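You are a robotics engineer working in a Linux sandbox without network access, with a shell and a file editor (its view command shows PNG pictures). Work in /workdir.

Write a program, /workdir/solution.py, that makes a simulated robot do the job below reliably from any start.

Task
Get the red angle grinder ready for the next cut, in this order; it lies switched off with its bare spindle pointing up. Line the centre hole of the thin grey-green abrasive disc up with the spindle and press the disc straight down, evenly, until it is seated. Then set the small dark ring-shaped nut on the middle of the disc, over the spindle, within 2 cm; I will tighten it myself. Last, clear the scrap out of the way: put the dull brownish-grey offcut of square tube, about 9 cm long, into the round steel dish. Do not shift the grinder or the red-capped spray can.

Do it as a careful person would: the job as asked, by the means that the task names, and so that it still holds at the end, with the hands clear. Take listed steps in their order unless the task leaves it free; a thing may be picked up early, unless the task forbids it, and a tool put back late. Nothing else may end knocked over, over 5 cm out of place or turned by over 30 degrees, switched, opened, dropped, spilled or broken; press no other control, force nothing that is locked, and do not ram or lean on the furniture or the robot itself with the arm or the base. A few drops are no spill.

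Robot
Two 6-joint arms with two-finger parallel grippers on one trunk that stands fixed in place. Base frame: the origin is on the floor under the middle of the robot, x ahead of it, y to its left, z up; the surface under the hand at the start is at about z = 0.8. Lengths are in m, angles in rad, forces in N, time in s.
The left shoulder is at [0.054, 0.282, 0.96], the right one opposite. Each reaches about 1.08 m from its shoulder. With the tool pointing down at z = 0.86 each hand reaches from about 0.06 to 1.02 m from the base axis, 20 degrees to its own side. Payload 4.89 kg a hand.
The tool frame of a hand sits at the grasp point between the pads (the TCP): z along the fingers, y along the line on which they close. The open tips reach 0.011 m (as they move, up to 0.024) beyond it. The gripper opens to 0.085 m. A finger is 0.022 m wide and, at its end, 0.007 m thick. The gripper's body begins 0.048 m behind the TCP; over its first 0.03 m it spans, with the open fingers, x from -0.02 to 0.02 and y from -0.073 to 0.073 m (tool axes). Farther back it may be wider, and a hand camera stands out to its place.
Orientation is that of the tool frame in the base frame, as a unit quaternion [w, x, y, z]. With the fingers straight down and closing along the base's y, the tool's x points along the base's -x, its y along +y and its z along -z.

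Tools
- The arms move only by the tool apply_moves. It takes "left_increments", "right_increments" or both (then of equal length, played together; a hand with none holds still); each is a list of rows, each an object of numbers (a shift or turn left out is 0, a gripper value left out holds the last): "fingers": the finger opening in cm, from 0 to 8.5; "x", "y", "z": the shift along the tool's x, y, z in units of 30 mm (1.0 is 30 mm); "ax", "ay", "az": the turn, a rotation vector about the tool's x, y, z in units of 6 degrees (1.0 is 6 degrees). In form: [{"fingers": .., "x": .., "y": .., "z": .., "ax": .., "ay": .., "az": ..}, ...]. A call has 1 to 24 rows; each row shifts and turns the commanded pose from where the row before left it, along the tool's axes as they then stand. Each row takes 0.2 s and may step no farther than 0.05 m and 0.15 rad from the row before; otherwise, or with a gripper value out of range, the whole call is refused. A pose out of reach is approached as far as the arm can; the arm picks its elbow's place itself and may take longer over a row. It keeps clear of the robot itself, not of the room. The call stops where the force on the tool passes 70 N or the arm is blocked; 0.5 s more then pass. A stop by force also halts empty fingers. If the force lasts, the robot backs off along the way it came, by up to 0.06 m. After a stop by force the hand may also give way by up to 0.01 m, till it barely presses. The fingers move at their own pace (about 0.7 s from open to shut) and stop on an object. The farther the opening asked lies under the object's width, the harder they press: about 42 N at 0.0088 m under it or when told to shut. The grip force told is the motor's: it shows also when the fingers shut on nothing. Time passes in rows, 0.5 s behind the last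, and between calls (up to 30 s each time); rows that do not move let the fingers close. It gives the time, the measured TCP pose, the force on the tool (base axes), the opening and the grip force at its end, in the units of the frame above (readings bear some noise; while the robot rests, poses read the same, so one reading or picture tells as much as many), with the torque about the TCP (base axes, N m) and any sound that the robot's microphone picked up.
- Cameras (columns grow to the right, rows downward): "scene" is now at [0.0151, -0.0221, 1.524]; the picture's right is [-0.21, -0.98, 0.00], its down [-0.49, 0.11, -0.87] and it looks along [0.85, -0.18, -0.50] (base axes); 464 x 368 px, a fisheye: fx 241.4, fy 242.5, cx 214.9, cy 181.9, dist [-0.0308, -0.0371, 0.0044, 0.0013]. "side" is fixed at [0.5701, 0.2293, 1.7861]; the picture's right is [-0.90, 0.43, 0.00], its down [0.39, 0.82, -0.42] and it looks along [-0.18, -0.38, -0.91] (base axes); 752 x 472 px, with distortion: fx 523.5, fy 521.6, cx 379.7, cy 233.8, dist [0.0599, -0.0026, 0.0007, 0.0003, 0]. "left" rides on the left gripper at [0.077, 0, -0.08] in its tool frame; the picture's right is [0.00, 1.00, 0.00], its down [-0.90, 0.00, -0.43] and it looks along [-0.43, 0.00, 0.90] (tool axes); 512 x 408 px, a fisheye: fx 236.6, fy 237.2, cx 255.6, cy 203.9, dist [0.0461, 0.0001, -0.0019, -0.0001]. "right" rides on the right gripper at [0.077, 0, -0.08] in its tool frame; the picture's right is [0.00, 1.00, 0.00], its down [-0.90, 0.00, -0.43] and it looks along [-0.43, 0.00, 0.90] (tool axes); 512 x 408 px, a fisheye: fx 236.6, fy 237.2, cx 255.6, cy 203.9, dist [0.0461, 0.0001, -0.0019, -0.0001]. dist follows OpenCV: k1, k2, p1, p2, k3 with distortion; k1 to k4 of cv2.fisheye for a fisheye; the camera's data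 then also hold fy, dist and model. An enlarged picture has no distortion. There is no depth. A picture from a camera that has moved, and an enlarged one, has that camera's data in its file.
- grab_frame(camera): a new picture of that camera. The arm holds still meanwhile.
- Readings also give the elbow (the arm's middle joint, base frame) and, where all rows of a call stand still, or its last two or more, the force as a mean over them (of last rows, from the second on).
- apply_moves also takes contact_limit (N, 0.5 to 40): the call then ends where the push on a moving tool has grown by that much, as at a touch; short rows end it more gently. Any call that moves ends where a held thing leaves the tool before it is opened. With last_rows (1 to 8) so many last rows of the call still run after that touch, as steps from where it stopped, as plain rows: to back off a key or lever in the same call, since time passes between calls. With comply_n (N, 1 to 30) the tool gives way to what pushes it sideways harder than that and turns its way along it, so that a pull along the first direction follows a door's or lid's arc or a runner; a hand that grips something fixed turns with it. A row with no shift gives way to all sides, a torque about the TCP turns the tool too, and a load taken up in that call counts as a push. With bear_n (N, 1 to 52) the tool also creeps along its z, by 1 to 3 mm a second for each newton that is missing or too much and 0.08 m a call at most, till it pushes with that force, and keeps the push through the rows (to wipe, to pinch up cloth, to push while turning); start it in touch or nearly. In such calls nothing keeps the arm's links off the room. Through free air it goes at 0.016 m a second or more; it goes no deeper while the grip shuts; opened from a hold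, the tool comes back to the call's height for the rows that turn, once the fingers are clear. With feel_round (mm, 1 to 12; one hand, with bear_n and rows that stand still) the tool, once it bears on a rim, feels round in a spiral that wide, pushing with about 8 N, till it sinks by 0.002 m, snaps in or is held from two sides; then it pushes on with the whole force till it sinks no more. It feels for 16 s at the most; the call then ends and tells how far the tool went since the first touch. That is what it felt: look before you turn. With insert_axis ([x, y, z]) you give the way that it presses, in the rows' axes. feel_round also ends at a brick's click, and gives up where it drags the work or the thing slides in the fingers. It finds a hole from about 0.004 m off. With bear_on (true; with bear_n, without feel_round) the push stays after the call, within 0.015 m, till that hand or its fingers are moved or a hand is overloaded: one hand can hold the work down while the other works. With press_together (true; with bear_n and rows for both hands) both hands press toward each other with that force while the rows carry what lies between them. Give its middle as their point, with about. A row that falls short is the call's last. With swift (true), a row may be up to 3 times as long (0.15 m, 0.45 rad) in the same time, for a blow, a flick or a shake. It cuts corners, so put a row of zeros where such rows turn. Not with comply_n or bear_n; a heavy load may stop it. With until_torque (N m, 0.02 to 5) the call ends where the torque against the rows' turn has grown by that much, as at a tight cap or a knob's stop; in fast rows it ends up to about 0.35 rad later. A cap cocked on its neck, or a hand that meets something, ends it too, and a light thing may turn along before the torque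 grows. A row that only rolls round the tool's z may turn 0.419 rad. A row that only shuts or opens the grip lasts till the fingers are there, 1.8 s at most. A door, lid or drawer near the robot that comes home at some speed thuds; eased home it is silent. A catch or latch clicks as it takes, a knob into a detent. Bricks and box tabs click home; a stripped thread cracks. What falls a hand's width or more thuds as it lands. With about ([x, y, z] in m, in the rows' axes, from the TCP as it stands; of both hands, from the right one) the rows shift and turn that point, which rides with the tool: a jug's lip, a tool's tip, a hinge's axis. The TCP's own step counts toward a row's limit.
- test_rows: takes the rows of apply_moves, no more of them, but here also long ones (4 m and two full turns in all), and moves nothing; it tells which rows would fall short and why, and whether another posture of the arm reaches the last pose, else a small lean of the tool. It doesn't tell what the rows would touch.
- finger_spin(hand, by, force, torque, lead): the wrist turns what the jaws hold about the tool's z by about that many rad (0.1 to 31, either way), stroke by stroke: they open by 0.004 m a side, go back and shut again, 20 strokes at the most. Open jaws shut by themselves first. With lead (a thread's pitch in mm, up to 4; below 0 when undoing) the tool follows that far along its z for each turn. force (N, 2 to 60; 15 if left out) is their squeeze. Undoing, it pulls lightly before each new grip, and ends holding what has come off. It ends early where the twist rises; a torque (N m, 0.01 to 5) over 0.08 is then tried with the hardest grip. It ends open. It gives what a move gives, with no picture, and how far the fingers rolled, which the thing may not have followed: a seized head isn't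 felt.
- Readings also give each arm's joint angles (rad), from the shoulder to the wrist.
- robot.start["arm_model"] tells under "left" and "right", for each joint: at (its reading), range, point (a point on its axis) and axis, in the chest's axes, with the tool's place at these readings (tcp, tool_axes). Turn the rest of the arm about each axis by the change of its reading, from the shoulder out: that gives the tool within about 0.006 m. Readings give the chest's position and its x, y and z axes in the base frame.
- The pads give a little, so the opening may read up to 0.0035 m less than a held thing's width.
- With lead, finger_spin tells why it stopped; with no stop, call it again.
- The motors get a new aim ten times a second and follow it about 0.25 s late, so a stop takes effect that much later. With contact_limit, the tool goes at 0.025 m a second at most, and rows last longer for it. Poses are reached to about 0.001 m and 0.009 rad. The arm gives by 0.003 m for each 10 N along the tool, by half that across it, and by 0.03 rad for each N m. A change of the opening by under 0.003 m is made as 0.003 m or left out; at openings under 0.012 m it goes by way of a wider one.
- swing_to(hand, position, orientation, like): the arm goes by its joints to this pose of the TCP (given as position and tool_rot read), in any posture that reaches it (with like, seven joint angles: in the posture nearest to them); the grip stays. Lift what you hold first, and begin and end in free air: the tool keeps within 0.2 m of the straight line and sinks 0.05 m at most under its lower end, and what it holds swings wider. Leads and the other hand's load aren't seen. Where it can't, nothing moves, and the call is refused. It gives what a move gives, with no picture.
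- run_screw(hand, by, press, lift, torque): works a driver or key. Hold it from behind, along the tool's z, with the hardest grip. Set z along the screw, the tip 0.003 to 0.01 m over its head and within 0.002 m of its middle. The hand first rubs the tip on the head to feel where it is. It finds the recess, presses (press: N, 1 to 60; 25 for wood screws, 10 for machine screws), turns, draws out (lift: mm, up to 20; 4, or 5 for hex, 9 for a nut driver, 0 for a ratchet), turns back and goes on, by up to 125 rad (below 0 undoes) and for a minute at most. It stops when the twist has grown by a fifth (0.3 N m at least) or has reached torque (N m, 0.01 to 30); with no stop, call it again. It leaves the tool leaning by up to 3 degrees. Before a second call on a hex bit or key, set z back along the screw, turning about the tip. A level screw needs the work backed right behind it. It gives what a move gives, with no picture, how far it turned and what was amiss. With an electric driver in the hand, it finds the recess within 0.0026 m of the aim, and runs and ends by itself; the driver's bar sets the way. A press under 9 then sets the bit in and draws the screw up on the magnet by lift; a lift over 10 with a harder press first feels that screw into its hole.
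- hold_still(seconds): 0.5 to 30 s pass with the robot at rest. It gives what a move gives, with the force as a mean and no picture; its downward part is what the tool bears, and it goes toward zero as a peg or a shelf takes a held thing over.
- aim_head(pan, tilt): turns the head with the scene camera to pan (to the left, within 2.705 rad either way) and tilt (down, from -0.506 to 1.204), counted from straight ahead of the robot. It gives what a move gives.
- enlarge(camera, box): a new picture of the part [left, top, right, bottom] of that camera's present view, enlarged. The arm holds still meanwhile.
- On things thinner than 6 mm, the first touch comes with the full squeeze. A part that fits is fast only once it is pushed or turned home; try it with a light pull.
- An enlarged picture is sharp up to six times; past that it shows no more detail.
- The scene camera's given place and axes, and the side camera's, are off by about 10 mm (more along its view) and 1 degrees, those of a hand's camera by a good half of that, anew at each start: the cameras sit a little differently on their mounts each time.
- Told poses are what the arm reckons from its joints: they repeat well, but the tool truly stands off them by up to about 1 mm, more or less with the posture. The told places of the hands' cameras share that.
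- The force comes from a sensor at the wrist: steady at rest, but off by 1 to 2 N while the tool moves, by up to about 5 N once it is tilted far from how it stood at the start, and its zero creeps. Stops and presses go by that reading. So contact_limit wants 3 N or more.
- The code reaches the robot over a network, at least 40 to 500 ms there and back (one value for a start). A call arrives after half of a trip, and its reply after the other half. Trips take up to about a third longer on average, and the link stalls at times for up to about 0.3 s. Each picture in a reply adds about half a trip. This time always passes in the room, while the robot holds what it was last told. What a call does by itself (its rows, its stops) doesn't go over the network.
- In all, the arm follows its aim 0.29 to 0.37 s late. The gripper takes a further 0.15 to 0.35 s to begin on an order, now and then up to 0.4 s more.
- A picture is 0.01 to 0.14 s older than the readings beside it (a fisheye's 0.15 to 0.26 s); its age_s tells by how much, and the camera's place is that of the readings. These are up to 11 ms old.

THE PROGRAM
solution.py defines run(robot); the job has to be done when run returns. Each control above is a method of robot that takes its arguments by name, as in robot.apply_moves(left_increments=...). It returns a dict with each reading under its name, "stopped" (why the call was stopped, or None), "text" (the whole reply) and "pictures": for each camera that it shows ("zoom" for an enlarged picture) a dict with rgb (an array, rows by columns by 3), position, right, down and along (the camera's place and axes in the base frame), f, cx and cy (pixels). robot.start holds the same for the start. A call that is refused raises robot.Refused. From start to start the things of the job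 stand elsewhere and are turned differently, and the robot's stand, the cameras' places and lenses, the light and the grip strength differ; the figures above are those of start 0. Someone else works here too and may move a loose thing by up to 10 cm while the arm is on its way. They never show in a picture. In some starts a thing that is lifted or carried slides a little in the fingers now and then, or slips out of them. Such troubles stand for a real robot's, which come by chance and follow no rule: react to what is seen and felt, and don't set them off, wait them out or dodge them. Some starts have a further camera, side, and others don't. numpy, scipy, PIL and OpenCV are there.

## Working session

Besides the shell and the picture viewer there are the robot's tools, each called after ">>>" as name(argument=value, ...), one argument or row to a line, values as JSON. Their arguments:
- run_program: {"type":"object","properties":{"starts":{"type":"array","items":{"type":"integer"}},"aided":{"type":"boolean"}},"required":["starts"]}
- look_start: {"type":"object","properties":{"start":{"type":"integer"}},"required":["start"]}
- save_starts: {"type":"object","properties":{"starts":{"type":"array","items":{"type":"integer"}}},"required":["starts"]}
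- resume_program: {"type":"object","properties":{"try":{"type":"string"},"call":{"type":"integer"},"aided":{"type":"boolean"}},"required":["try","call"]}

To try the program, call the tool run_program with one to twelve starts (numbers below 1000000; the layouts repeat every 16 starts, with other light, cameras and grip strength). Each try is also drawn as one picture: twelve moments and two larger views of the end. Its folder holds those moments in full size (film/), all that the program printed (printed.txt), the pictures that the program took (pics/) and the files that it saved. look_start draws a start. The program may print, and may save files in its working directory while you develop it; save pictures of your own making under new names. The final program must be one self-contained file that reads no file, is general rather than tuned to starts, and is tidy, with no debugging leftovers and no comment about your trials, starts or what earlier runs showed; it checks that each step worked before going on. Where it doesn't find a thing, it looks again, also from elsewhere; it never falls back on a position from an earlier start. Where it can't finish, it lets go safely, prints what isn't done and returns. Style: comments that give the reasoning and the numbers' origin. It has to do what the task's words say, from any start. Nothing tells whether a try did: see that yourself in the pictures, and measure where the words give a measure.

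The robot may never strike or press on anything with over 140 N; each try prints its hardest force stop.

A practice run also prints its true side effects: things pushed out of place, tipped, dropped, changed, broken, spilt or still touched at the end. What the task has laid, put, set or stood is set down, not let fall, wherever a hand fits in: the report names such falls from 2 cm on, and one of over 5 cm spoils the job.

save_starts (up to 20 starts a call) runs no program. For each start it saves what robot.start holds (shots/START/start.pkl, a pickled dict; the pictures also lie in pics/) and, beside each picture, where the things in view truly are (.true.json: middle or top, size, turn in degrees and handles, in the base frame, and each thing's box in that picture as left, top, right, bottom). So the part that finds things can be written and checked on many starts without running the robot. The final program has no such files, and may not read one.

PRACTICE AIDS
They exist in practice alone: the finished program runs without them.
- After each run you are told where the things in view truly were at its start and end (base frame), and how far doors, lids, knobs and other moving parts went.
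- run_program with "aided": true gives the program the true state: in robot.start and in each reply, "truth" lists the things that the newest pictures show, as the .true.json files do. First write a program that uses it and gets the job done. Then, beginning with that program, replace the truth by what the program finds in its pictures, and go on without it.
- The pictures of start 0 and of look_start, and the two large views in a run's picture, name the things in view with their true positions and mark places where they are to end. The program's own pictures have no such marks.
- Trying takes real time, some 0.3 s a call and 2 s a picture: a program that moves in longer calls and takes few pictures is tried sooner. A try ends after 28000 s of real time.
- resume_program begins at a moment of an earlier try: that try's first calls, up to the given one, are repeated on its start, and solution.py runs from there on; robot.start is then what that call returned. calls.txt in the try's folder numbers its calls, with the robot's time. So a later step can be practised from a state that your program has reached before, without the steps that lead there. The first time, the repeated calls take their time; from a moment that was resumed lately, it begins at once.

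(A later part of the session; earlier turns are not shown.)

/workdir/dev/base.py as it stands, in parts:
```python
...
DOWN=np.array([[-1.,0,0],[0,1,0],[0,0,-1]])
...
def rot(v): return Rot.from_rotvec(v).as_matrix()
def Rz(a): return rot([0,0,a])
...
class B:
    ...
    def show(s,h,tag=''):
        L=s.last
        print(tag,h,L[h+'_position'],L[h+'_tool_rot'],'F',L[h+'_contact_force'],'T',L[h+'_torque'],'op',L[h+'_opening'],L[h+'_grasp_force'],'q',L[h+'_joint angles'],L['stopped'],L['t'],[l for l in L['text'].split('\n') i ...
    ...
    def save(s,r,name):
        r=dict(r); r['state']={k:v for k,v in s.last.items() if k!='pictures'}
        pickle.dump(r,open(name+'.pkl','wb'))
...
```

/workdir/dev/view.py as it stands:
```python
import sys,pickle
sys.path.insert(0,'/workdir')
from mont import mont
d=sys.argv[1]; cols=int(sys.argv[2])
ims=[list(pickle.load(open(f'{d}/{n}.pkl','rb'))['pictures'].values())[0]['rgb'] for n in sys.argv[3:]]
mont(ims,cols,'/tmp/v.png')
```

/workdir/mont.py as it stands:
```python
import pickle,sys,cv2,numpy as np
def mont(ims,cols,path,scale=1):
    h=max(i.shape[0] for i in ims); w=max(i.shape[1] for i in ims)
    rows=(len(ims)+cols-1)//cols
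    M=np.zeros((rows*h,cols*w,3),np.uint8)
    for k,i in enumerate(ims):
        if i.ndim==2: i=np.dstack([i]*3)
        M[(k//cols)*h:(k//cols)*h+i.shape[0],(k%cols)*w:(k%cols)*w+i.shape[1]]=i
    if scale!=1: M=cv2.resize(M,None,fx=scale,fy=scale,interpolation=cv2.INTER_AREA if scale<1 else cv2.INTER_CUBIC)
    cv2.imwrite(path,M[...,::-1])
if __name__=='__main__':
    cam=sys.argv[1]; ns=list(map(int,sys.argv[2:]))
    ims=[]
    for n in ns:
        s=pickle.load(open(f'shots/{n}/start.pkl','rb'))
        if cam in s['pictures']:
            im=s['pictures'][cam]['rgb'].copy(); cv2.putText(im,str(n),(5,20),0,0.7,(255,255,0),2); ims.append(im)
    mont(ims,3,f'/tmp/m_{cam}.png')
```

>>> resume_program(
  try="007_start0",
  call=104,
  aided=true,
)

```text
start 0: the program ran to its end; ended at 213 s after 71 calls; force stops 0; side effects: none; picture: runs/011_start0/film.png
truly, at the start (base frame, m): grinder spindle middle [0.492, 0.175, 0.875], turned to -0.0 degrees (shut 0.0, open 360.0); knurled flange nut middle [0.55, 0.04, 0.804], turned 90.0 degrees; spare abrasive disc middle [0.67, -0.1, 1.0], turned 90.0 degrees; dull tube offcut middle [0.4, -0.014, 0.81], turned 90.0 degrees; steel parts dish middle [0.371, -0.288, 0.821], turned -87.0 degrees; lid middle [0.67, -0.1, 0.973], turned 90.0 degrees; marked wedge middle [0.665, 0.319, 0.838], turned 152.0 degrees; spindle lock button middle [0.524, 0.173, 0.842], slid to -0.0 (shut 0.0, open 0.004); welded chair frame middle [0.726, 0.276, 0.813], turned 138.0 degrees; tape measure middle [0.521, -0.218, 0.818], turned 113.0 degrees; spray can middle [0.67, -0.1, 0.889], turned 90.0 degrees; tape hook middle [0.568, -0.244, 0.818], slid to -0.0 (shut 0.0, open 1.0); grinder switch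 middle [0.394, 0.213, 0.83], slid to 0.0 (shut 0.0, open 0.013); angle grinder middle [0.371, 0.181, 0.834], turned -3.0 degrees; earth clamp middle [0.727, -0.385, 0.909], turned 96.0 degrees; earth clamp lever middle [0.733, -0.433, 0.926], turned to -0.3 degrees (shut -4.0, open 36.0)
truly, at the end (base frame, m): grinder spindle middle [0.492, 0.175, 0.875], turned to -295.1 degrees (shut 0.0, open 360.0); knurled flange nut middle [0.492, 0.174, 0.882], turned 166.0 degrees; spare abrasive disc middle [0.492, 0.175, 0.877], turned -153.0 degrees; dull tube offcut middle [0.4, -0.014, 0.81], turned 90.0 degrees; steel parts dish middle [0.371, -0.288, 0.821], turned -87.0 degrees; spindle lock button middle [0.524, 0.175, 0.842], slid to -0.0 (shut 0.0, open 0.004); angle grinder middle [0.371, 0.178, 0.834], turned -1.0 degrees; grinder switch middle [0.393, 0.212, 0.832], slid to 0.0 (shut 0.0, open 0.013); wrist strap middle [0.494, -0.106, 0.803]; marked wedge middle [0.665, 0.319, 0.838], turned 152.0 degrees; spray can middle [0.67, -0.1, 0.889], turned 90.0 degrees; lid middle [0.67, -0.1, 0.973], turned 90.0 degrees; welded chair frame middle [0.726, 0.276, 0.813], turned 138.0 degrees; mains switch middle [0.272, 0.04, 0.655], turned to 90.0 degrees (shut 0.0, open 90.0); tape measure middle [0.521, -0.218, 0.818], turned 113.0 degrees; grinder plug middle [0.27, -0.07, 0.655], turned -90.0 degrees
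truly, parts that move: grinder spindle turns from 0 (shut) to 360 (open) degrees: -0 at the start, -295.1 to 0.2 on the way, -295.1 at the end; spindle lock button slides from 0 (shut) to 4 (open) mm: -0 at the start, -0 to -0 on the way, -0 at the end; tape hook slides from 0 (shut) to 1000 (open) mm: -0 at the start, -0 to -0 on the way, -0 at the end; grinder switch slides from 0 (shut) to 13 (open) mm: 0 at the start, 0 to 0 on the way, 0 at the end; earth clamp lever turns from -4 (shut) to 36 (open) degrees: -0.3 at the start, -0.3 to -0.3 on the way, -0.3 at the end; mains switch turns from 0 (shut) to 90 (open) degrees: 90 at the start, 90 to 90 on the way, 90 at the end
 hand): the torque grew by the amount asked; the commanded pose is now the measured one']
 right [0.4861, 0.1097, 0.8887] [-0.705, 0.708, -0.03, 0.03] F [5.1, 2.6, 0.9] T [-0.1, 0.02, 0.68] op 0.0 33.4 q [0.346, 0.623, 0.0, 1.885, 0.929, -0.429, 1.564] stopped in row 5 (left hand): the torque grew by the amount asked; the commanded pose is now the measured one 200.5 ['stopped in row 5 (left hand): the torque grew by the amount asked; the commanded pose is now the measured one']
raw [{'fingers': 4.0}] left [0.4922, 0.1761, 0.9036] [0.002, -0.397, 0.918, 0.001] F [-0.5, 0.4, 0.3] T [-0.06, -0.07, 0.01] op 0.0409 0.1 q [0.243, 0.15, 0.0, 2.063, 2.217, 1.574, 1.058] None 201.6 []
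raw [{'az': -3.5}] left [0.4923, 0.1762, 0.9036] [-0.002, 0.909, -0.416, -0.001] F [-0.1, 0.4, 0.3] T [-0.07, 0.0, 0.0] op 0.0409 0.1 q [0.243, 0.152, 0.0, 2.059, 2.21, 1.574, 2.525] None 203.1 []
   TRUE grinder  {'centre': [0.492, 0.174, 0.875], 'axis': [0.0, -0.03, 1.0], 'now': -1.8}
   TRUE knurled  {'centre': [0.492, 0.174, 0.882], 'yaw': 101.0, 'tilt': 2, 'foot_top_z': [0.878, 0.886]}
   TRUE spare ab {'centre': [0.492, 0.174, 0.877], 'yaw': 140.0, 'tilt': 2, 'foot_top_z': [0.874, 0.88]}
raw [{'fingers': 2.8}] left [0.4919, 0.1762, 0.9035] [-0.002, 0.908, -0.418, 0.002] F [-0.6, 0.0, 0.2] T [-0.03, -0.03, -0.01] op 0.0316 20.2 q [0.243, 0.148, 0.0, 2.066, 2.22, 1.574, 2.522] None 204.7 []
raw [{'az': 3.5, 'z': 0.0029166666666666664}] left [0.4919, 0.1764, 0.9034] [-0.004, 0.99, 0.144, 0.001] F [-1.6, 0.5, 3.5] T [-0.03, -0.12, 0.03] op 0.0316 19.3 q [0.244, 0.152, 0.0, 2.061, 2.211, 1.578, -2.609] None 208.2 []
 right [0.4859, 0.1098, 0.8888] [-0.705, 0.708, -0.03, 0.03] F [4.5, 2.5, 1.1] T [-0.07, 0.03, 0.65] op 0.0 33.9 q [0.346, 0.623, 0.0, 1.885, 0.929, -0.429, 1.562] None 208.2 []
raw [{'fingers': 4.0}] left [0.492, 0.1763, 0.9024] [-0.004, 0.99, 0.143, 0.001] F [-0.4, 1.1, 0.7] T [-0.16, -0.06, 0.0] op 0.0409 0.1 q [0.244, 0.154, 0.0, 2.063, 2.215, 1.578, -2.611] None 209.6 []
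raw [{'az': -3.5}] left [0.4925, 0.1763, 0.9019] [-0.002, 0.909, -0.416, -0.001] F [-0.3, 1.0, 0.3] T [-0.15, -0.05, 0.0] op 0.0409 0.0 q [0.243, 0.154, 0.0, 2.063, 2.217, 1.574, 2.524] None 213.1 []
   TRUE grinder  {'centre': [0.492, 0.175, 0.875], 'axis': [0.0, -0.03, 1.0], 'now': -295.1}
   TRUE knurled  {'centre': [0.492, 0.174, 0.882], 'yaw': 166.0, 'tilt': 2, 'foot_top_z': [0.878, 0.886]}
   TRUE spare ab {'centre': [0.492, 0.175, 0.877], 'yaw': -153.0, 'tilt': 2, 'foot_top_z': [0.874, 0.88]}
```

```bash
cd /workdir; sed -e "s/q \[[^]]*\]//" runs/011_start0/printed.txt | cut -c1-230; cd dev; python3 view.py ../runs/011_start0 3 a b0 b2 c0 c3 c7
```

```text
raw [{'fingers': 4.4}] left [0.482, 0.1756, 0.9124] [0.002, 0.0, 1.0, 0.003] F [-0.3, 0.3, 0.5] T [-0.03, -0.04, 0.0] op 0.0443 0.2  None 102.1 []
go [0.492 0.175 0.93 ] left [0.4915, 0.1747, 0.9306] [0.0, 0.0, 1.0, -0.002] F [-0.3, -0.3, 0.1] T [0.04, -0.06, 0.0] op 0.0443 0.0  None 103.0 []
go [0.492 0.175 0.93 ] left [0.4923, 0.1748, 0.9304] [0.0, 0.94, -0.34, -0.002] F [-0.4, 0.4, -0.1] T [-0.06, -0.04, 0.0] op 0.0443 0.0  None 107.3 []
go [0.4824 0.0654 0.892 ] right [0.4828, 0.0649, 0.8916] [-0.705, 0.708, -0.03, 0.03] F [5.2, 2.4, 0.8] T [-0.09, 0.02, 0.69] op 0.0 33.9  None 108.8 []
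go [0.4842 0.0853 0.892 ] right [0.4839, 0.0855, 0.892] [0.708, -0.705, 0.032, -0.031] F [4.9, 2.1, 1.0] T [-0.13, 0.03, 0.64] op 0.0 33.7  None 109.7 []
go [0.4862 0.1093 0.892 ] right [0.4859, 0.1098, 0.8924] [0.708, -0.705, 0.033, -0.032] F [4.9, 2.7, 0.6] T [-0.07, 0.01, 0.65] op 0.0 33.5  None 111.5 []
   TRUE grinder  {'centre': [0.492, 0.176, 0.875], 'axis': [0.0, 0.02, 1.0], 'now': -0.3}
   TRUE knurled  {'centre': [0.492, 0.177, 0.891], 'yaw': 79.0, 'tilt': 1, 'foot_top_z': [0.887, 0.895]}
   TRUE spare ab {'centre': [0.492, 0.176, 0.877], 'yaw': 140.0, 'tilt': 1, 'foot_top_z': [0.874, 0.879]}
go [0.4859 0.1098 0.8904] right [0.486, 0.1095, 0.8906] [-0.705, 0.708, -0.03, 0.03] F [4.9, 2.9, 0.8] T [-0.1, 0.03, 0.66] op 0.0 34.0  None 113.1 []
   TRUE grinder  {'centre': [0.492, 0.176, 0.875], 'axis': [0.0, 0.02, 1.0], 'now': -0.3}
   TRUE knurled  {'centre': [0.492, 0.177, 0.891], 'yaw': 79.0, 'tilt': 1, 'foot_top_z': [0.887, 0.895]}
   TRUE spare ab {'centre': [0.492, 0.176, 0.877], 'yaw': 140.0, 'tilt': 1, 'foot_top_z': [0.874, 0.879]}
go [0.486  0.1095 0.8886] right [0.4859, 0.109, 0.8895] [-0.705, 0.708, -0.029, 0.03] F [4.7, 1.4, 3.3] T [-0.07, 0.02, 0.68] op 0.0 33.8  None 114.7 []
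   TRUE grinder  {'centre': [0.492, 0.176, 0.875], 'axis': [0.0, 0.01, 1.0], 'now': -0.0}
   TRUE knurled  {'centre': [0.492, 0.176, 0.891], 'yaw': 79.0, 'tilt': 1, 'foot_top_z': [0.887, 0.895]}
   TRUE spare ab {'centre': [0.492, 0.176, 0.877], 'yaw': 141.0, 'tilt': 1, 'foot_top_z': [0.875, 0.879]}
go [0.492 0.176 0.925] left [0.4913, 0.1759, 0.925] [0.0, 0.94, -0.341, -0.003] F [-0.3, 0.6, 0.2] T [-0.09, -0.04, 0.02] op 0.0443 0.0  None 115.9 []
go [0.492 0.176 0.914] left [0.4927, 0.1764, 0.9137] [-0.001, 0.94, -0.341, 0.002] F [-0.5, 0.3, -0.3] T [-0.06, -0.07, 0.01] op 0.0443 0.1  None 117.2 []
raw [{'fingers': 2.8}] left [0.4926, 0.1762, 0.9138] [0.0, 0.939, -0.345, 0.002] F [-0.2, 0.0, -0.1] T [-0.03, -0.01, 0.01] op 0.0316 20.0  None 118.5 []
raw [{'az': 3.5, 'z': 0.0029166666666666664}] left [0.4925, 0.1766, 0.9128] [0.0, 0.975, 0.222, 0.004] F [-0.2, 0.7, 0.0] T [-0.08, -0.07, 0.03] op 0.0316 20.1  None 122.9 []
 right [0.486, 0.1091, 0.8891] [-0.705, 0.708, -0.03, 0.029] F [4.6, 0.4, 3.2] T [-0.04, 0.03, 0.74] op 0.0 33.1  None 122.9 []
raw [{'fingers': 4.0}] left [0.4925, 0.1765, 0.9128] [-0.001, 0.975, 0.222, 0.003] F [-0.6, 0.4, 0.0] T [-0.06, -0.09, 0.0] op 0.0409 0.2  None 124.2 []
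raw [{'az': -3.5}] left [0.4924, 0.1763, 0.9127] [-0.002, 0.94, -0.341, 0.004] F [-0.6, 0.2, 0.2] T [-0.04, -0.09, 0.0] op 0.0403 0.0  None 127.8 []
   TRUE grinder  {'centre': [0.492, 0.176, 0.875], 'axis': [0.0, 0.01, 1.0], 'now': -0.7}
   TRUE knurled  {'centre': [0.492, 0.176, 0.89], 'yaw': 147.0, 'tilt': 0, 'foot_top_z': [0.886, 0.894]}
   TRUE spare ab {'centre': [0.492, 0.176, 0.877], 'yaw': 141.0, 'tilt': 0, 'foot_top_z': [0.875, 0.878]}
raw [{'fingers': 2.8}] left [0.4924, 0.1762, 0.9129] [-0.003, 0.939, -0.343, 0.004] F [-0.7, 0.6, 0.0] T [-0.05, -0.13, 0.0] op 0.0316 20.7  None 129.4 []
raw [{'az': 3.5, 'z': 0.0029166666666666664}] left [0.4925, 0.1765, 0.9115] [0.0, 0.975, 0.222, 0.002] F [-0.5, -0.2, 3.1] T [0.09, -0.05, 0.03] op 0.0316 18.9  None 134.9 []
 right [0.4859, 0.1094, 0.8891] [-0.705, 0.708, -0.03, 0.029] F [4.4, 1.1, 3.7] T [-0.07, 0.03, 0.71] op 0.0 33.6  None 134.9 []
raw [{'fingers': 4.0}] left [0.4922, 0.1762, 0.9105] [0.0, 0.975, 0.222, 0.002] F [-0.5, -0.6, 0.7] T [0.09, -0.06, 0.0] op 0.0409 0.1  None 136.0 []
raw [{'az': -3.5}] left [0.4929, 0.176, 0.9112] [0.0, 0.94, -0.342, 0.002] F [-0.5, 0.5, 0.2] T [-0.07, -0.06, 0.0] op 0.0409 0.0  None 139.5 []
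   TRUE grinder  {'centre': [0.492, 0.176, 0.875], 'axis': [0.0, 0.0, 1.0], 'now': -1.2}
   TRUE knurled  {'centre': [0.492, 0.176, 0.889], 'yaw': -145.0, 'tilt': 0, 'foot_top_z': [0.885, 0.892]}
   TRUE spare ab {'centre': [0.492, 0.176, 0.877], 'yaw': 140.0, 'tilt': 0, 'foot_top_z': [0.875, 0.878]}
raw [{'fingers': 2.8}] left [0.4926, 0.1763, 0.9113] [0.002, 0.939, -0.343, 0.002] F [-0.6, -1.4, 0.2] T [-0.17, -0.03, 0.01] op 0.0316 19.9  None 141.2 []
raw [{'az': 3.5, 'z': 0.0029166666666666664}] left [0.4925, 0.1764, 0.91] [-0.001, 0.975, 0.224, 0.003] F [0.8, 0.0, 0.6] T [-0.03, -0.07, 0.03] op 0.0316 20.5  None 145.1 []
 right [0.4861, 0.1097, 0.889] [-0.705, 0.708, -0.03, 0.029] F [4.7, 1.6, 3.4] T [-0.09, 0.05, 0.77] op 0.0 33.6  None 145.1 []
raw [{'fingers': 4.0}] left [0.4924, 0.1764, 0.9101] [-0.001, 0.975, 0.224, 0.003] F [-0.3, 0.4, 0.3] T [-0.06, -0.05, -0.01] op 0.0409 0.1  None 146.4 []
raw [{'az': -3.5}] left [0.4924, 0.176, 0.9099] [-0.001, 0.939, -0.343, 0.001] F [-0.5, 0.3, 0.6] T [-0.04, -0.08, 0.01] op 0.0409 0.0  None 149.9 []
   TRUE grinder  {'centre': [0.492, 0.176, 0.875], 'axis': [0.0, -0.01, 1.0], 'now': -1.7}
   TRUE knurled  {'centre': [0.492, 0.175, 0.887], 'yaw': -78.0, 'tilt': 0, 'foot_top_z': [0.884, 0.891]}
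   TRUE spare ab {'centre': [0.492, 0.176, 0.877], 'yaw': 140.0, 'tilt': 0, 'foot_top_z': [0.875, 0.878]}
raw [{'fingers': 2.8}] left [0.4923, 0.1763, 0.9101] [0.002, 0.939, -0.345, 0.002] F [-1.7, -1.2, 2.9] T [-0.14, -0.07, 0.01] op 0.0316 20.5  None 151.5 []
raw [{'az': 3.5, 'z': 0.0029166666666666664}] left [0.4923, 0.1759, 0.9086] [0.0, 0.975, 0.223, 0.002] F [0.2, 0.2, 0.4] T [-0.01, 0.0, 0.02] op 0.0316 19.8  None 156.7 []
 right [0.4862, 0.1097, 0.8889] [-0.705, 0.708, -0.03, 0.03] F [4.4, 1.6, 2.8] T [-0.03, 0.03, 0.7] op 0.0 33.4  None 156.7 []
raw [{'fingers': 4.0}] left [0.4923, 0.1759, 0.9086] [0.0, 0.975, 0.223, 0.002] F [0.0, 0.3, 0.4] T [-0.05, 0.01, 0.0] op 0.0409 0.0  None 157.8 []
raw [{'az': -3.5}] left [0.4924, 0.1759, 0.9084] [-0.003, 0.939, -0.343, 0.002] F [-0.2, 0.6, 0.1] T [-0.09, -0.03, 0.0] op 0.0409 0.0  None 161.3 []
   TRUE grinder  {'centre': [0.492, 0.176, 0.875], 'axis': [0.0, -0.01, 1.0], 'now': -1.8}
   TRUE knurled  {'centre': [0.492, 0.175, 0.886], 'yaw': -10.0, 'tilt': 0, 'foot_top_z': [0.882, 0.89]}
   TRUE spare ab {'centre': [0.492, 0.176, 0.877], 'yaw': 140.0, 'tilt': 0, 'foot_top_z': [0.875, 0.878]}
raw [{'fingers': 2.8}] left [0.4922, 0.1761, 0.9085] [0.0, 0.939, -0.344, 0.002] F [-0.6, -1.5, 0.3] T [-0.16, 0.01, 0.0] op 0.0316 20.3  None 162.9 []
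raw [{'az': 3.5, 'z': 0.0029166666666666664}] left [0.4923, 0.1761, 0.9069] [0.0, 0.975, 0.222, 0.001] F [0.0, 0.2, 0.3] T [-0.09, -0.04, 0.03] op 0.0316 20.4  None 167.6 []
 right [0.4862, 0.1099, 0.8889] [-0.705, 0.708, -0.03, 0.03] F [4.6, 2.3, 2.9] T [-0.04, 0.03, 0.72] op 0.0 33.7  None 167.6 []
raw [{'fingers': 4.0}] left [0.4923, 0.1761, 0.9069] [0.0, 0.975, 0.223, 0.001] F [-0.1, 0.7, 0.3] T [-0.1, -0.01, 0.0] op 0.0403 0.1  None 168.9 []
raw [{'az': -3.5}] left [0.4923, 0.1759, 0.9068] [-0.002, 0.939, -0.343, 0.001] F [-0.2, 0.4, 0.1] T [-0.06, -0.03, 0.0] op 0.0403 0.2  None 172.5 []
   TRUE grinder  {'centre': [0.492, 0.176, 0.875], 'axis': [0.0, -0.01, 1.0], 'now': -2.0}
   TRUE knurled  {'centre': [0.492, 0.175, 0.885], 'yaw': 57.0, 'tilt': 1, 'foot_top_z': [0.881, 0.889]}
   TRUE spare ab {'centre': [0.492, 0.176, 0.877], 'yaw': 140.0, 'tilt': 1, 'foot_top_z': [0.875, 0.879]}
raw [{'fingers': 2.8}] left [0.4923, 0.1762, 0.9069] [0.0, 0.939, -0.345, 0.001] F [-0.6, -1.0, 0.5] T [-0.2, -0.01, 0.01] op 0.0316 20.1  None 174.1 []
raw [{'az': 3.5, 'z': 0.0029166666666666664}] left [0.4921, 0.1761, 0.9057] [-0.001, 0.975, 0.223, 0.002] F [-0.4, 0.0, 0.6] T [0.1, 0.01, 0.04] op 0.0316 20.0  None 179.7 []
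 right [0.4862, 0.1099, 0.8889] [-0.705, 0.708, -0.03, 0.03] F [4.7, 2.4, 2.6] T [-0.06, 0.02, 0.7] op 0.0 33.7  None 179.7 []
raw [{'fingers': 4.0}] left [0.493, 0.1759, 0.9056] [-0.001, 0.975, 0.223, 0.003] F [-0.6, 0.2, 0.5] T [-0.03, -0.08, 0.0] op 0.0409 0.0  None 181.1 []
raw [{'az': -3.5}] left [0.4928, 0.176, 0.9054] [-0.001, 0.939, -0.344, 0.001] F [0.2, 0.4, 0.2] T [-0.05, 0.03, 0.0] op 0.0409 0.1  None 184.6 []
   TRUE grinder  {'centre': [0.492, 0.176, 0.875], 'axis': [0.0, -0.01, 1.0], 'now': -2.2}
   TRUE knurled  {'centre': [0.492, 0.175, 0.884], 'yaw': 126.0, 'tilt': 1, 'foot_top_z': [0.88, 0.888]}
   TRUE spare ab {'centre': [0.492, 0.176, 0.877], 'yaw': 140.0, 'tilt': 1, 'foot_top_z': [0.875, 0.879]}
raw [{'fingers': 2.8}] left [0.4928, 0.1763, 0.9056] [0.001, 0.938, -0.345, 0.001] F [-0.6, -2.0, 0.0] T [-0.18, 0.0, 0.01] op 0.0316 19.8  None 186.5 []
raw [{'az': 3.5, 'z': 0.0029166666666666664}] left [0.4929, 0.1764, 0.9043] [-0.001, 0.975, 0.221, 0.001] F [0.3, -0.4, 0.0] T [-0.02, 0.01, 0.04] op 0.0316 19.8  None 191.2 []
 right [0.4862, 0.1099, 0.8889] [-0.705, 0.708, -0.03, 0.03] F [4.6, 2.6, 2.7] T [-0.04, 0.02, 0.72] op 0.0 33.8  None 191.2 []
raw [{'fingers': 4.0}] left [0.4928, 0.1764, 0.9043] [-0.001, 0.975, 0.221, 0.002] F [-0.4, 0.1, 0.2] T [-0.02, -0.05, 0.02] op 0.0409 0.1  None 192.5 []
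raw [{'az': -3.5}] left [0.4925, 0.1765, 0.9039] [-0.004, 0.94, -0.341, 0.002] F [-0.3, 0.7, 0.2] T [-0.11, -0.04, 0.0] op 0.0403 0.1  None 196.0 []
   TRUE grinder  {'centre': [0.492, 0.176, 0.875], 'axis': [0.0, -0.01, 1.0], 'now': -2.9}
   TRUE knurled  {'centre': [0.492, 0.175, 0.883], 'yaw': -167.0, 'tilt': 1, 'foot_top_z': [0.879, 0.886]}
   TRUE spare ab {'centre': [0.492, 0.175, 0.877], 'yaw': 139.0, 'tilt': 1, 'foot_top_z': [0.875, 0.879]}
raw [{'fingers': 2.8}] left [0.4923, 0.1762, 0.904] [-0.003, 0.939, -0.343, 0.002] F [0.0, 0.2, 0.3] T [-0.07, 0.02, 0.0] op 0.0316 20.1  None 197.7 []
raw [{'az': 3.5, 'z': 0.0029166666666666664}] left [0.4922, 0.1761, 0.9036] [0.002, -0.396, 0.918, 0.001] F [-0.6, 0.6, 0.5] T [-0.08, 0.0, -0.01] op 0.0316 19.5  stopped in row 5 (left hand): the torque grew by the amount asked; 
 right [0.4861, 0.1097, 0.8887] [-0.705, 0.708, -0.03, 0.03] F [5.1, 2.6, 0.9] T [-0.1, 0.02, 0.68] op 0.0 33.4  stopped in row 5 (left hand): the torque grew by the amount asked; the commanded pose is now the measured one 200.5 [
raw [{'fingers': 4.0}] left [0.4922, 0.1761, 0.9036] [0.002, -0.397, 0.918, 0.001] F [-0.5, 0.4, 0.3] T [-0.06, -0.07, 0.01] op 0.0409 0.1  None 201.6 []
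raw [{'az': -3.5}] left [0.4923, 0.1762, 0.9036] [-0.002, 0.909, -0.416, -0.001] F [-0.1, 0.4, 0.3] T [-0.07, 0.0, 0.0] op 0.0409 0.1  None 203.1 []
   TRUE grinder  {'centre': [0.492, 0.174, 0.875], 'axis': [0.0, -0.03, 1.0], 'now': -1.8}
   TRUE knurled  {'centre': [0.492, 0.174, 0.882], 'yaw': 101.0, 'tilt': 2, 'foot_top_z': [0.878, 0.886]}
   TRUE spare ab {'centre': [0.492, 0.174, 0.877], 'yaw': 140.0, 'tilt': 2, 'foot_top_z': [0.874, 0.88]}
raw [{'fingers': 2.8}] left [0.4919, 0.1762, 0.9035] [-0.002, 0.908, -0.418, 0.002] F [-0.6, 0.0, 0.2] T [-0.03, -0.03, -0.01] op 0.0316 20.2  None 204.7 []
raw [{'az': 3.5, 'z': 0.0029166666666666664}] left [0.4919, 0.1764, 0.9034] [-0.004, 0.99, 0.144, 0.001] F [-1.6, 0.5, 3.5] T [-0.03, -0.12, 0.03] op 0.0316 19.3  None 208.2 []
 right [0.4859, 0.1098, 0.8888] [-0.705, 0.708, -0.03, 0.03] F [4.5, 2.5, 1.1] T [-0.07, 0.03, 0.65] op 0.0 33.9  None 208.2 []
raw [{'fingers': 4.0}] left [0.492, 0.1763, 0.9024] [-0.004, 0.99, 0.143, 0.001] F [-0.4, 1.1, 0.7] T [-0.16, -0.06, 0.0] op 0.0409 0.1  None 209.6 []
raw [{'az': -3.5}] left [0.4925, 0.1763, 0.9019] [-0.002, 0.909, -0.416, -0.001] F [-0.3, 1.0, 0.3] T [-0.15, -0.05, 0.0] op 0.0409 0.0  None 213.1 []
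   TRUE grinder  {'centre': [0.492, 0.175, 0.875], 'axis': [0.0, -0.03, 1.0], 'now': -295.1}
   TRUE knurled  {'centre': [0.492, 0.174, 0.882], 'yaw': 166.0, 'tilt': 2, 'foot_top_z': [0.878, 0.886]}
   TRUE spare ab {'centre': [0.492, 0.175, 0.877], 'yaw': -153.0, 'tilt': 2, 'foot_top_z': [0.874, 0.88]}Traceback (most recent call last):
  File "/workdir/dev/view.py", line 5, in <module>
    ims=[list(pickle.load(open(f'{d}/{n}.pkl','rb'))['pictures'].values())[0]['rgb'] for n in sys.argv[3:]]
                          ~~~~^^^^^^^^^^^^^^^^^^^^^
FileNotFoundError: [Errno 2] No such file or directory: '../runs/011_start0/b2.pkl'
```

View /tmp/v.png

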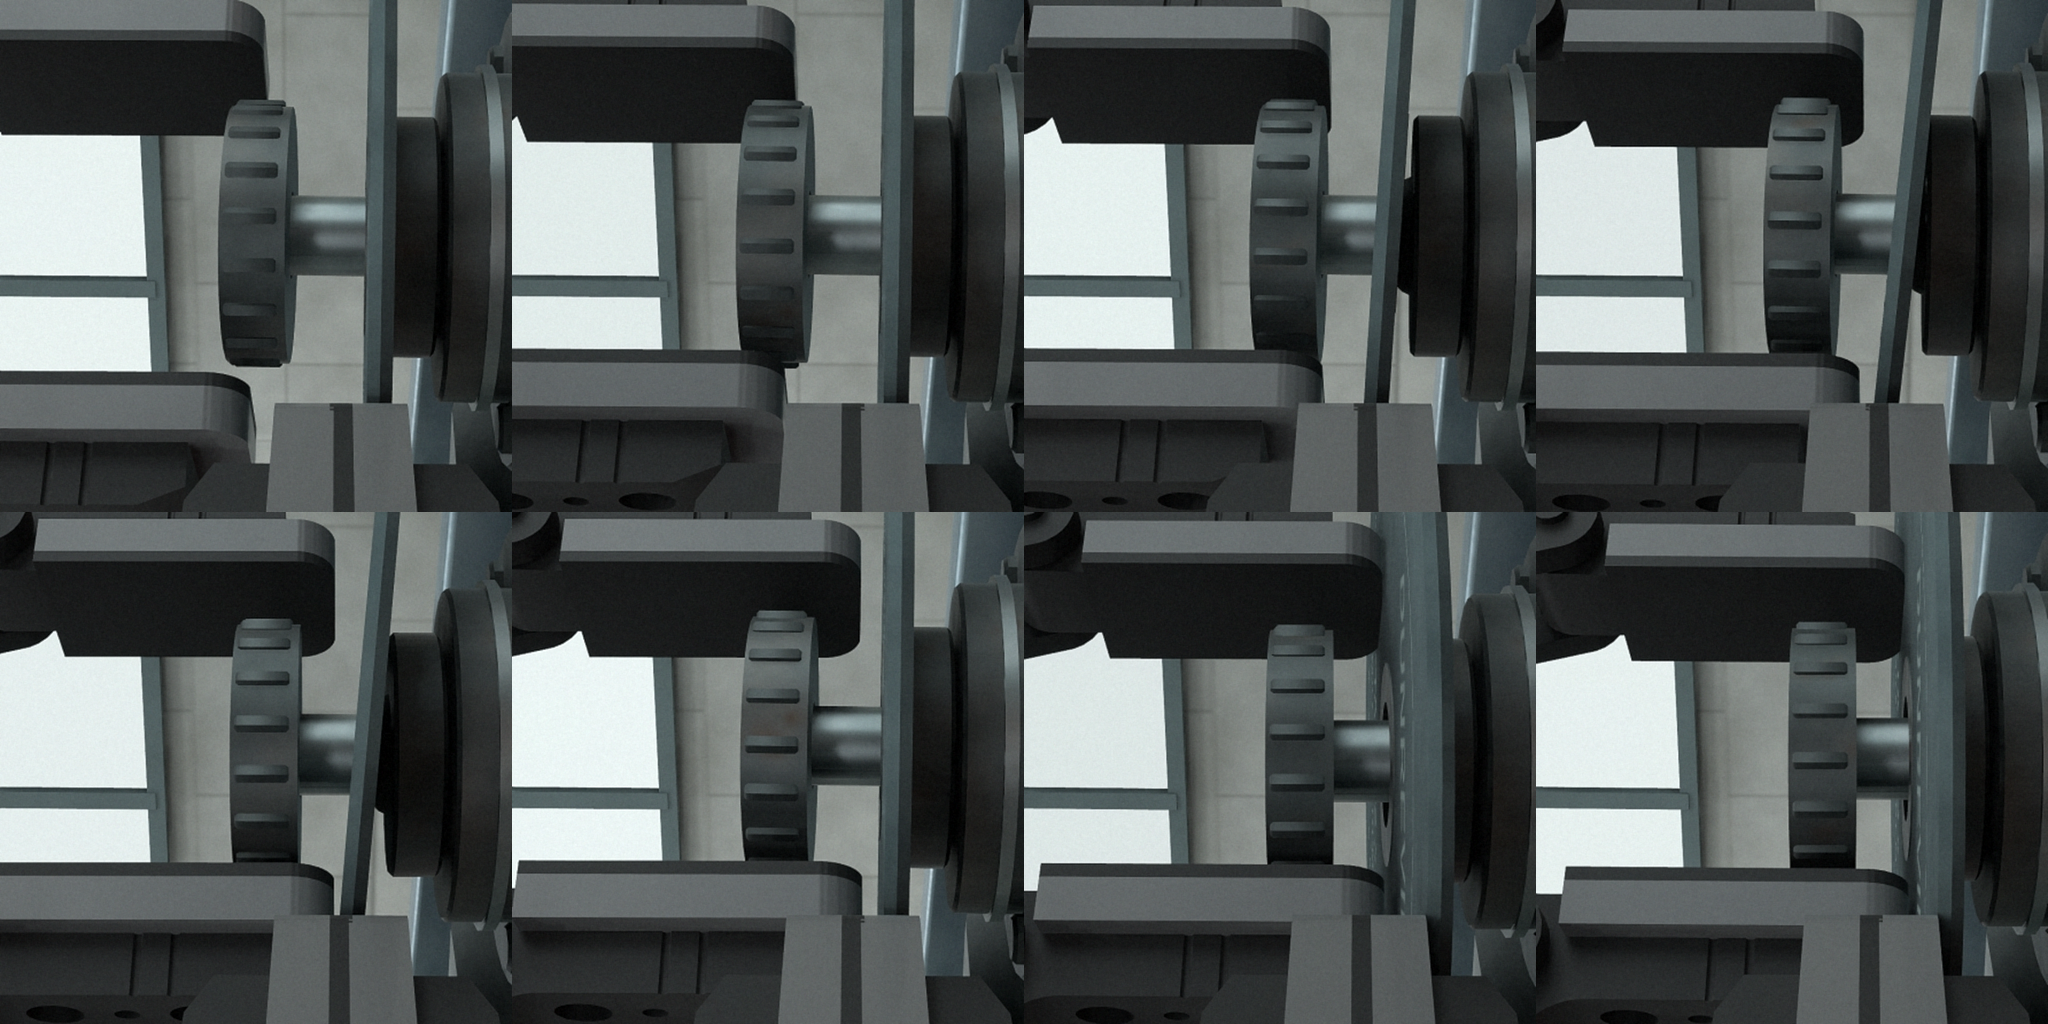

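```bash
cd /workdir/dev; python3 view.py ../runs/011_start0 3 a b1 c0 c3 c6 c7; python3 - <<'EOF'
import pickle
for n in ['a','b1','c0','c1','c2','c3','c4','c5','c6','c7','c8']:
    r=pickle.load(open(f'/workdir/runs/011_start0/{n}.pkl','rb'))
    T={t['name']:t for t in r['truth']}
    g=T.get('angle grinder')
    r2=pickle.load(open(f'/workdir/runs/011_start0/{n}_f.pkl','rb'))
    T={t['name']:t for t in r2['truth']}
    g=g or T.get('angle grinder')
    print(n,g and (g['centre'],g['yaw'],g['tilt']), T.get('grinder switch',{}).get('centre'),T.get('spindle lock button',{}).get('axis'))
EOF
```

```text
a ([0.371, 0.181, 0.834], -3.0, 1) [0.394, 0.214, 0.83] [-1.0, 0.05, 0.0]
b1 ([0.371, 0.181, 0.834], -3.0, 1) [0.394, 0.214, 0.831] [-1.0, 0.05, 0.0]
c0 ([0.371, 0.18, 0.834], -2.0, 0) [0.393, 0.213, 0.831] [-1.0, 0.04, 0.0]
c1 ([0.371, 0.18, 0.835], -2.0, 0) [0.393, 0.213, 0.831] [-1.0, 0.03, 0.0]
c2 ([0.371, 0.179, 0.834], -2.0, 0) [0.393, 0.212, 0.831] [-1.0, 0.03, 0.0]
c3 ([0.371, 0.179, 0.834], -2.0, 0) [0.393, 0.212, 0.831] [-1.0, 0.03, 0.0]
c4 ([0.371, 0.179, 0.834], -2.0, 1) [0.393, 0.212, 0.831] [-1.0, 0.03, 0.0]
c5 ([0.371, 0.179, 0.834], -2.0, 1) [0.393, 0.212, 0.831] [-1.0, 0.03, 0.0]
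c6 ([0.371, 0.179, 0.834], -1.0, 1) [0.393, 0.212, 0.831] [-1.0, 0.03, 0.0]
c7 ([0.371, 0.179, 0.834], -1.0, 2) [0.393, 0.212, 0.832] [-1.0, 0.02, 0.0]
c8 ([0.371, 0.178, 0.834], -1.0, 2) [0.393, 0.212, 0.832] [-1.0, 0.02, 0.0]
```

View /tmp/v.png

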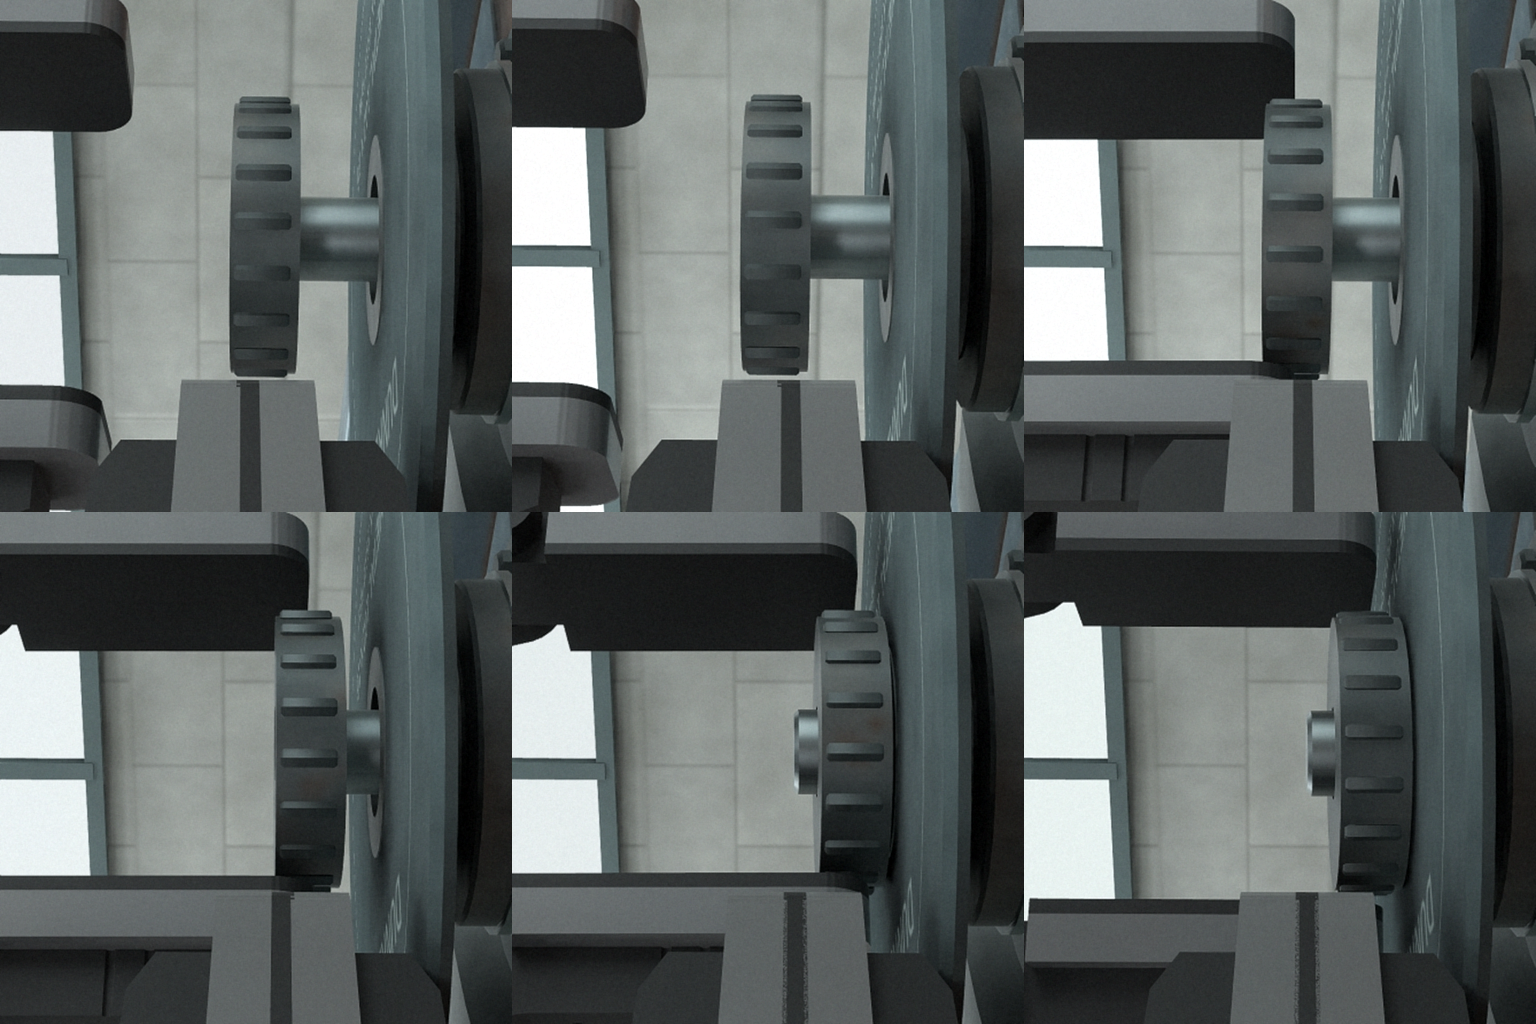

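```bash
cd /workdir; python3 -c "import cv2,scipy,numpy; print(cv2.__version__,scipy.__version__,numpy.__version__, hasattr(cv2,'SIFT_create'))"; cat > dev/e10.py <<'EOF'
def run(robot):
    b=B(robot)
    views=[(0,1.22,0,0,0),(0,1.10,75,0,0),(0,1.10,-75,0,0),(0,1.10,0,20,0),(0,1.10,0,0,20),(0,1.10,0,0,-20),(-0.08,1.10,0,0,0)]
    for k,(dx,z,yaw,pitch,roll) in enumerate(views):
        R=rot([np.radians(roll),0,0])@rot([0,np.radians(pitch),0])@Rz(np.radians(yaw))@DOWN
        rows={h:b.rows(h,np.array([0.52+dx,s*0.19,z]),R) for h,s in (('left',1),('right',-1))}
        n=max(map(len,rows.values()))+2
        b.last=robot.apply_moves(**{h+'_increments':r+[{}]*(n-len(r)) for h,r in rows.items()})
        for h in rows:
            b.show(h)
            b.save(robot.grab_frame(camera=h),'%s%d'%(h,k))
            if k in(0,1,2): b.save(robot.enlarge(camera=h,box=[106,0,406,300]),'%s%dz'%(h,k))
EOF
cat dev/base.py dev/e10.py > solution.py
```

```text
4.12.0 1.16.1 2.3.5 True
```

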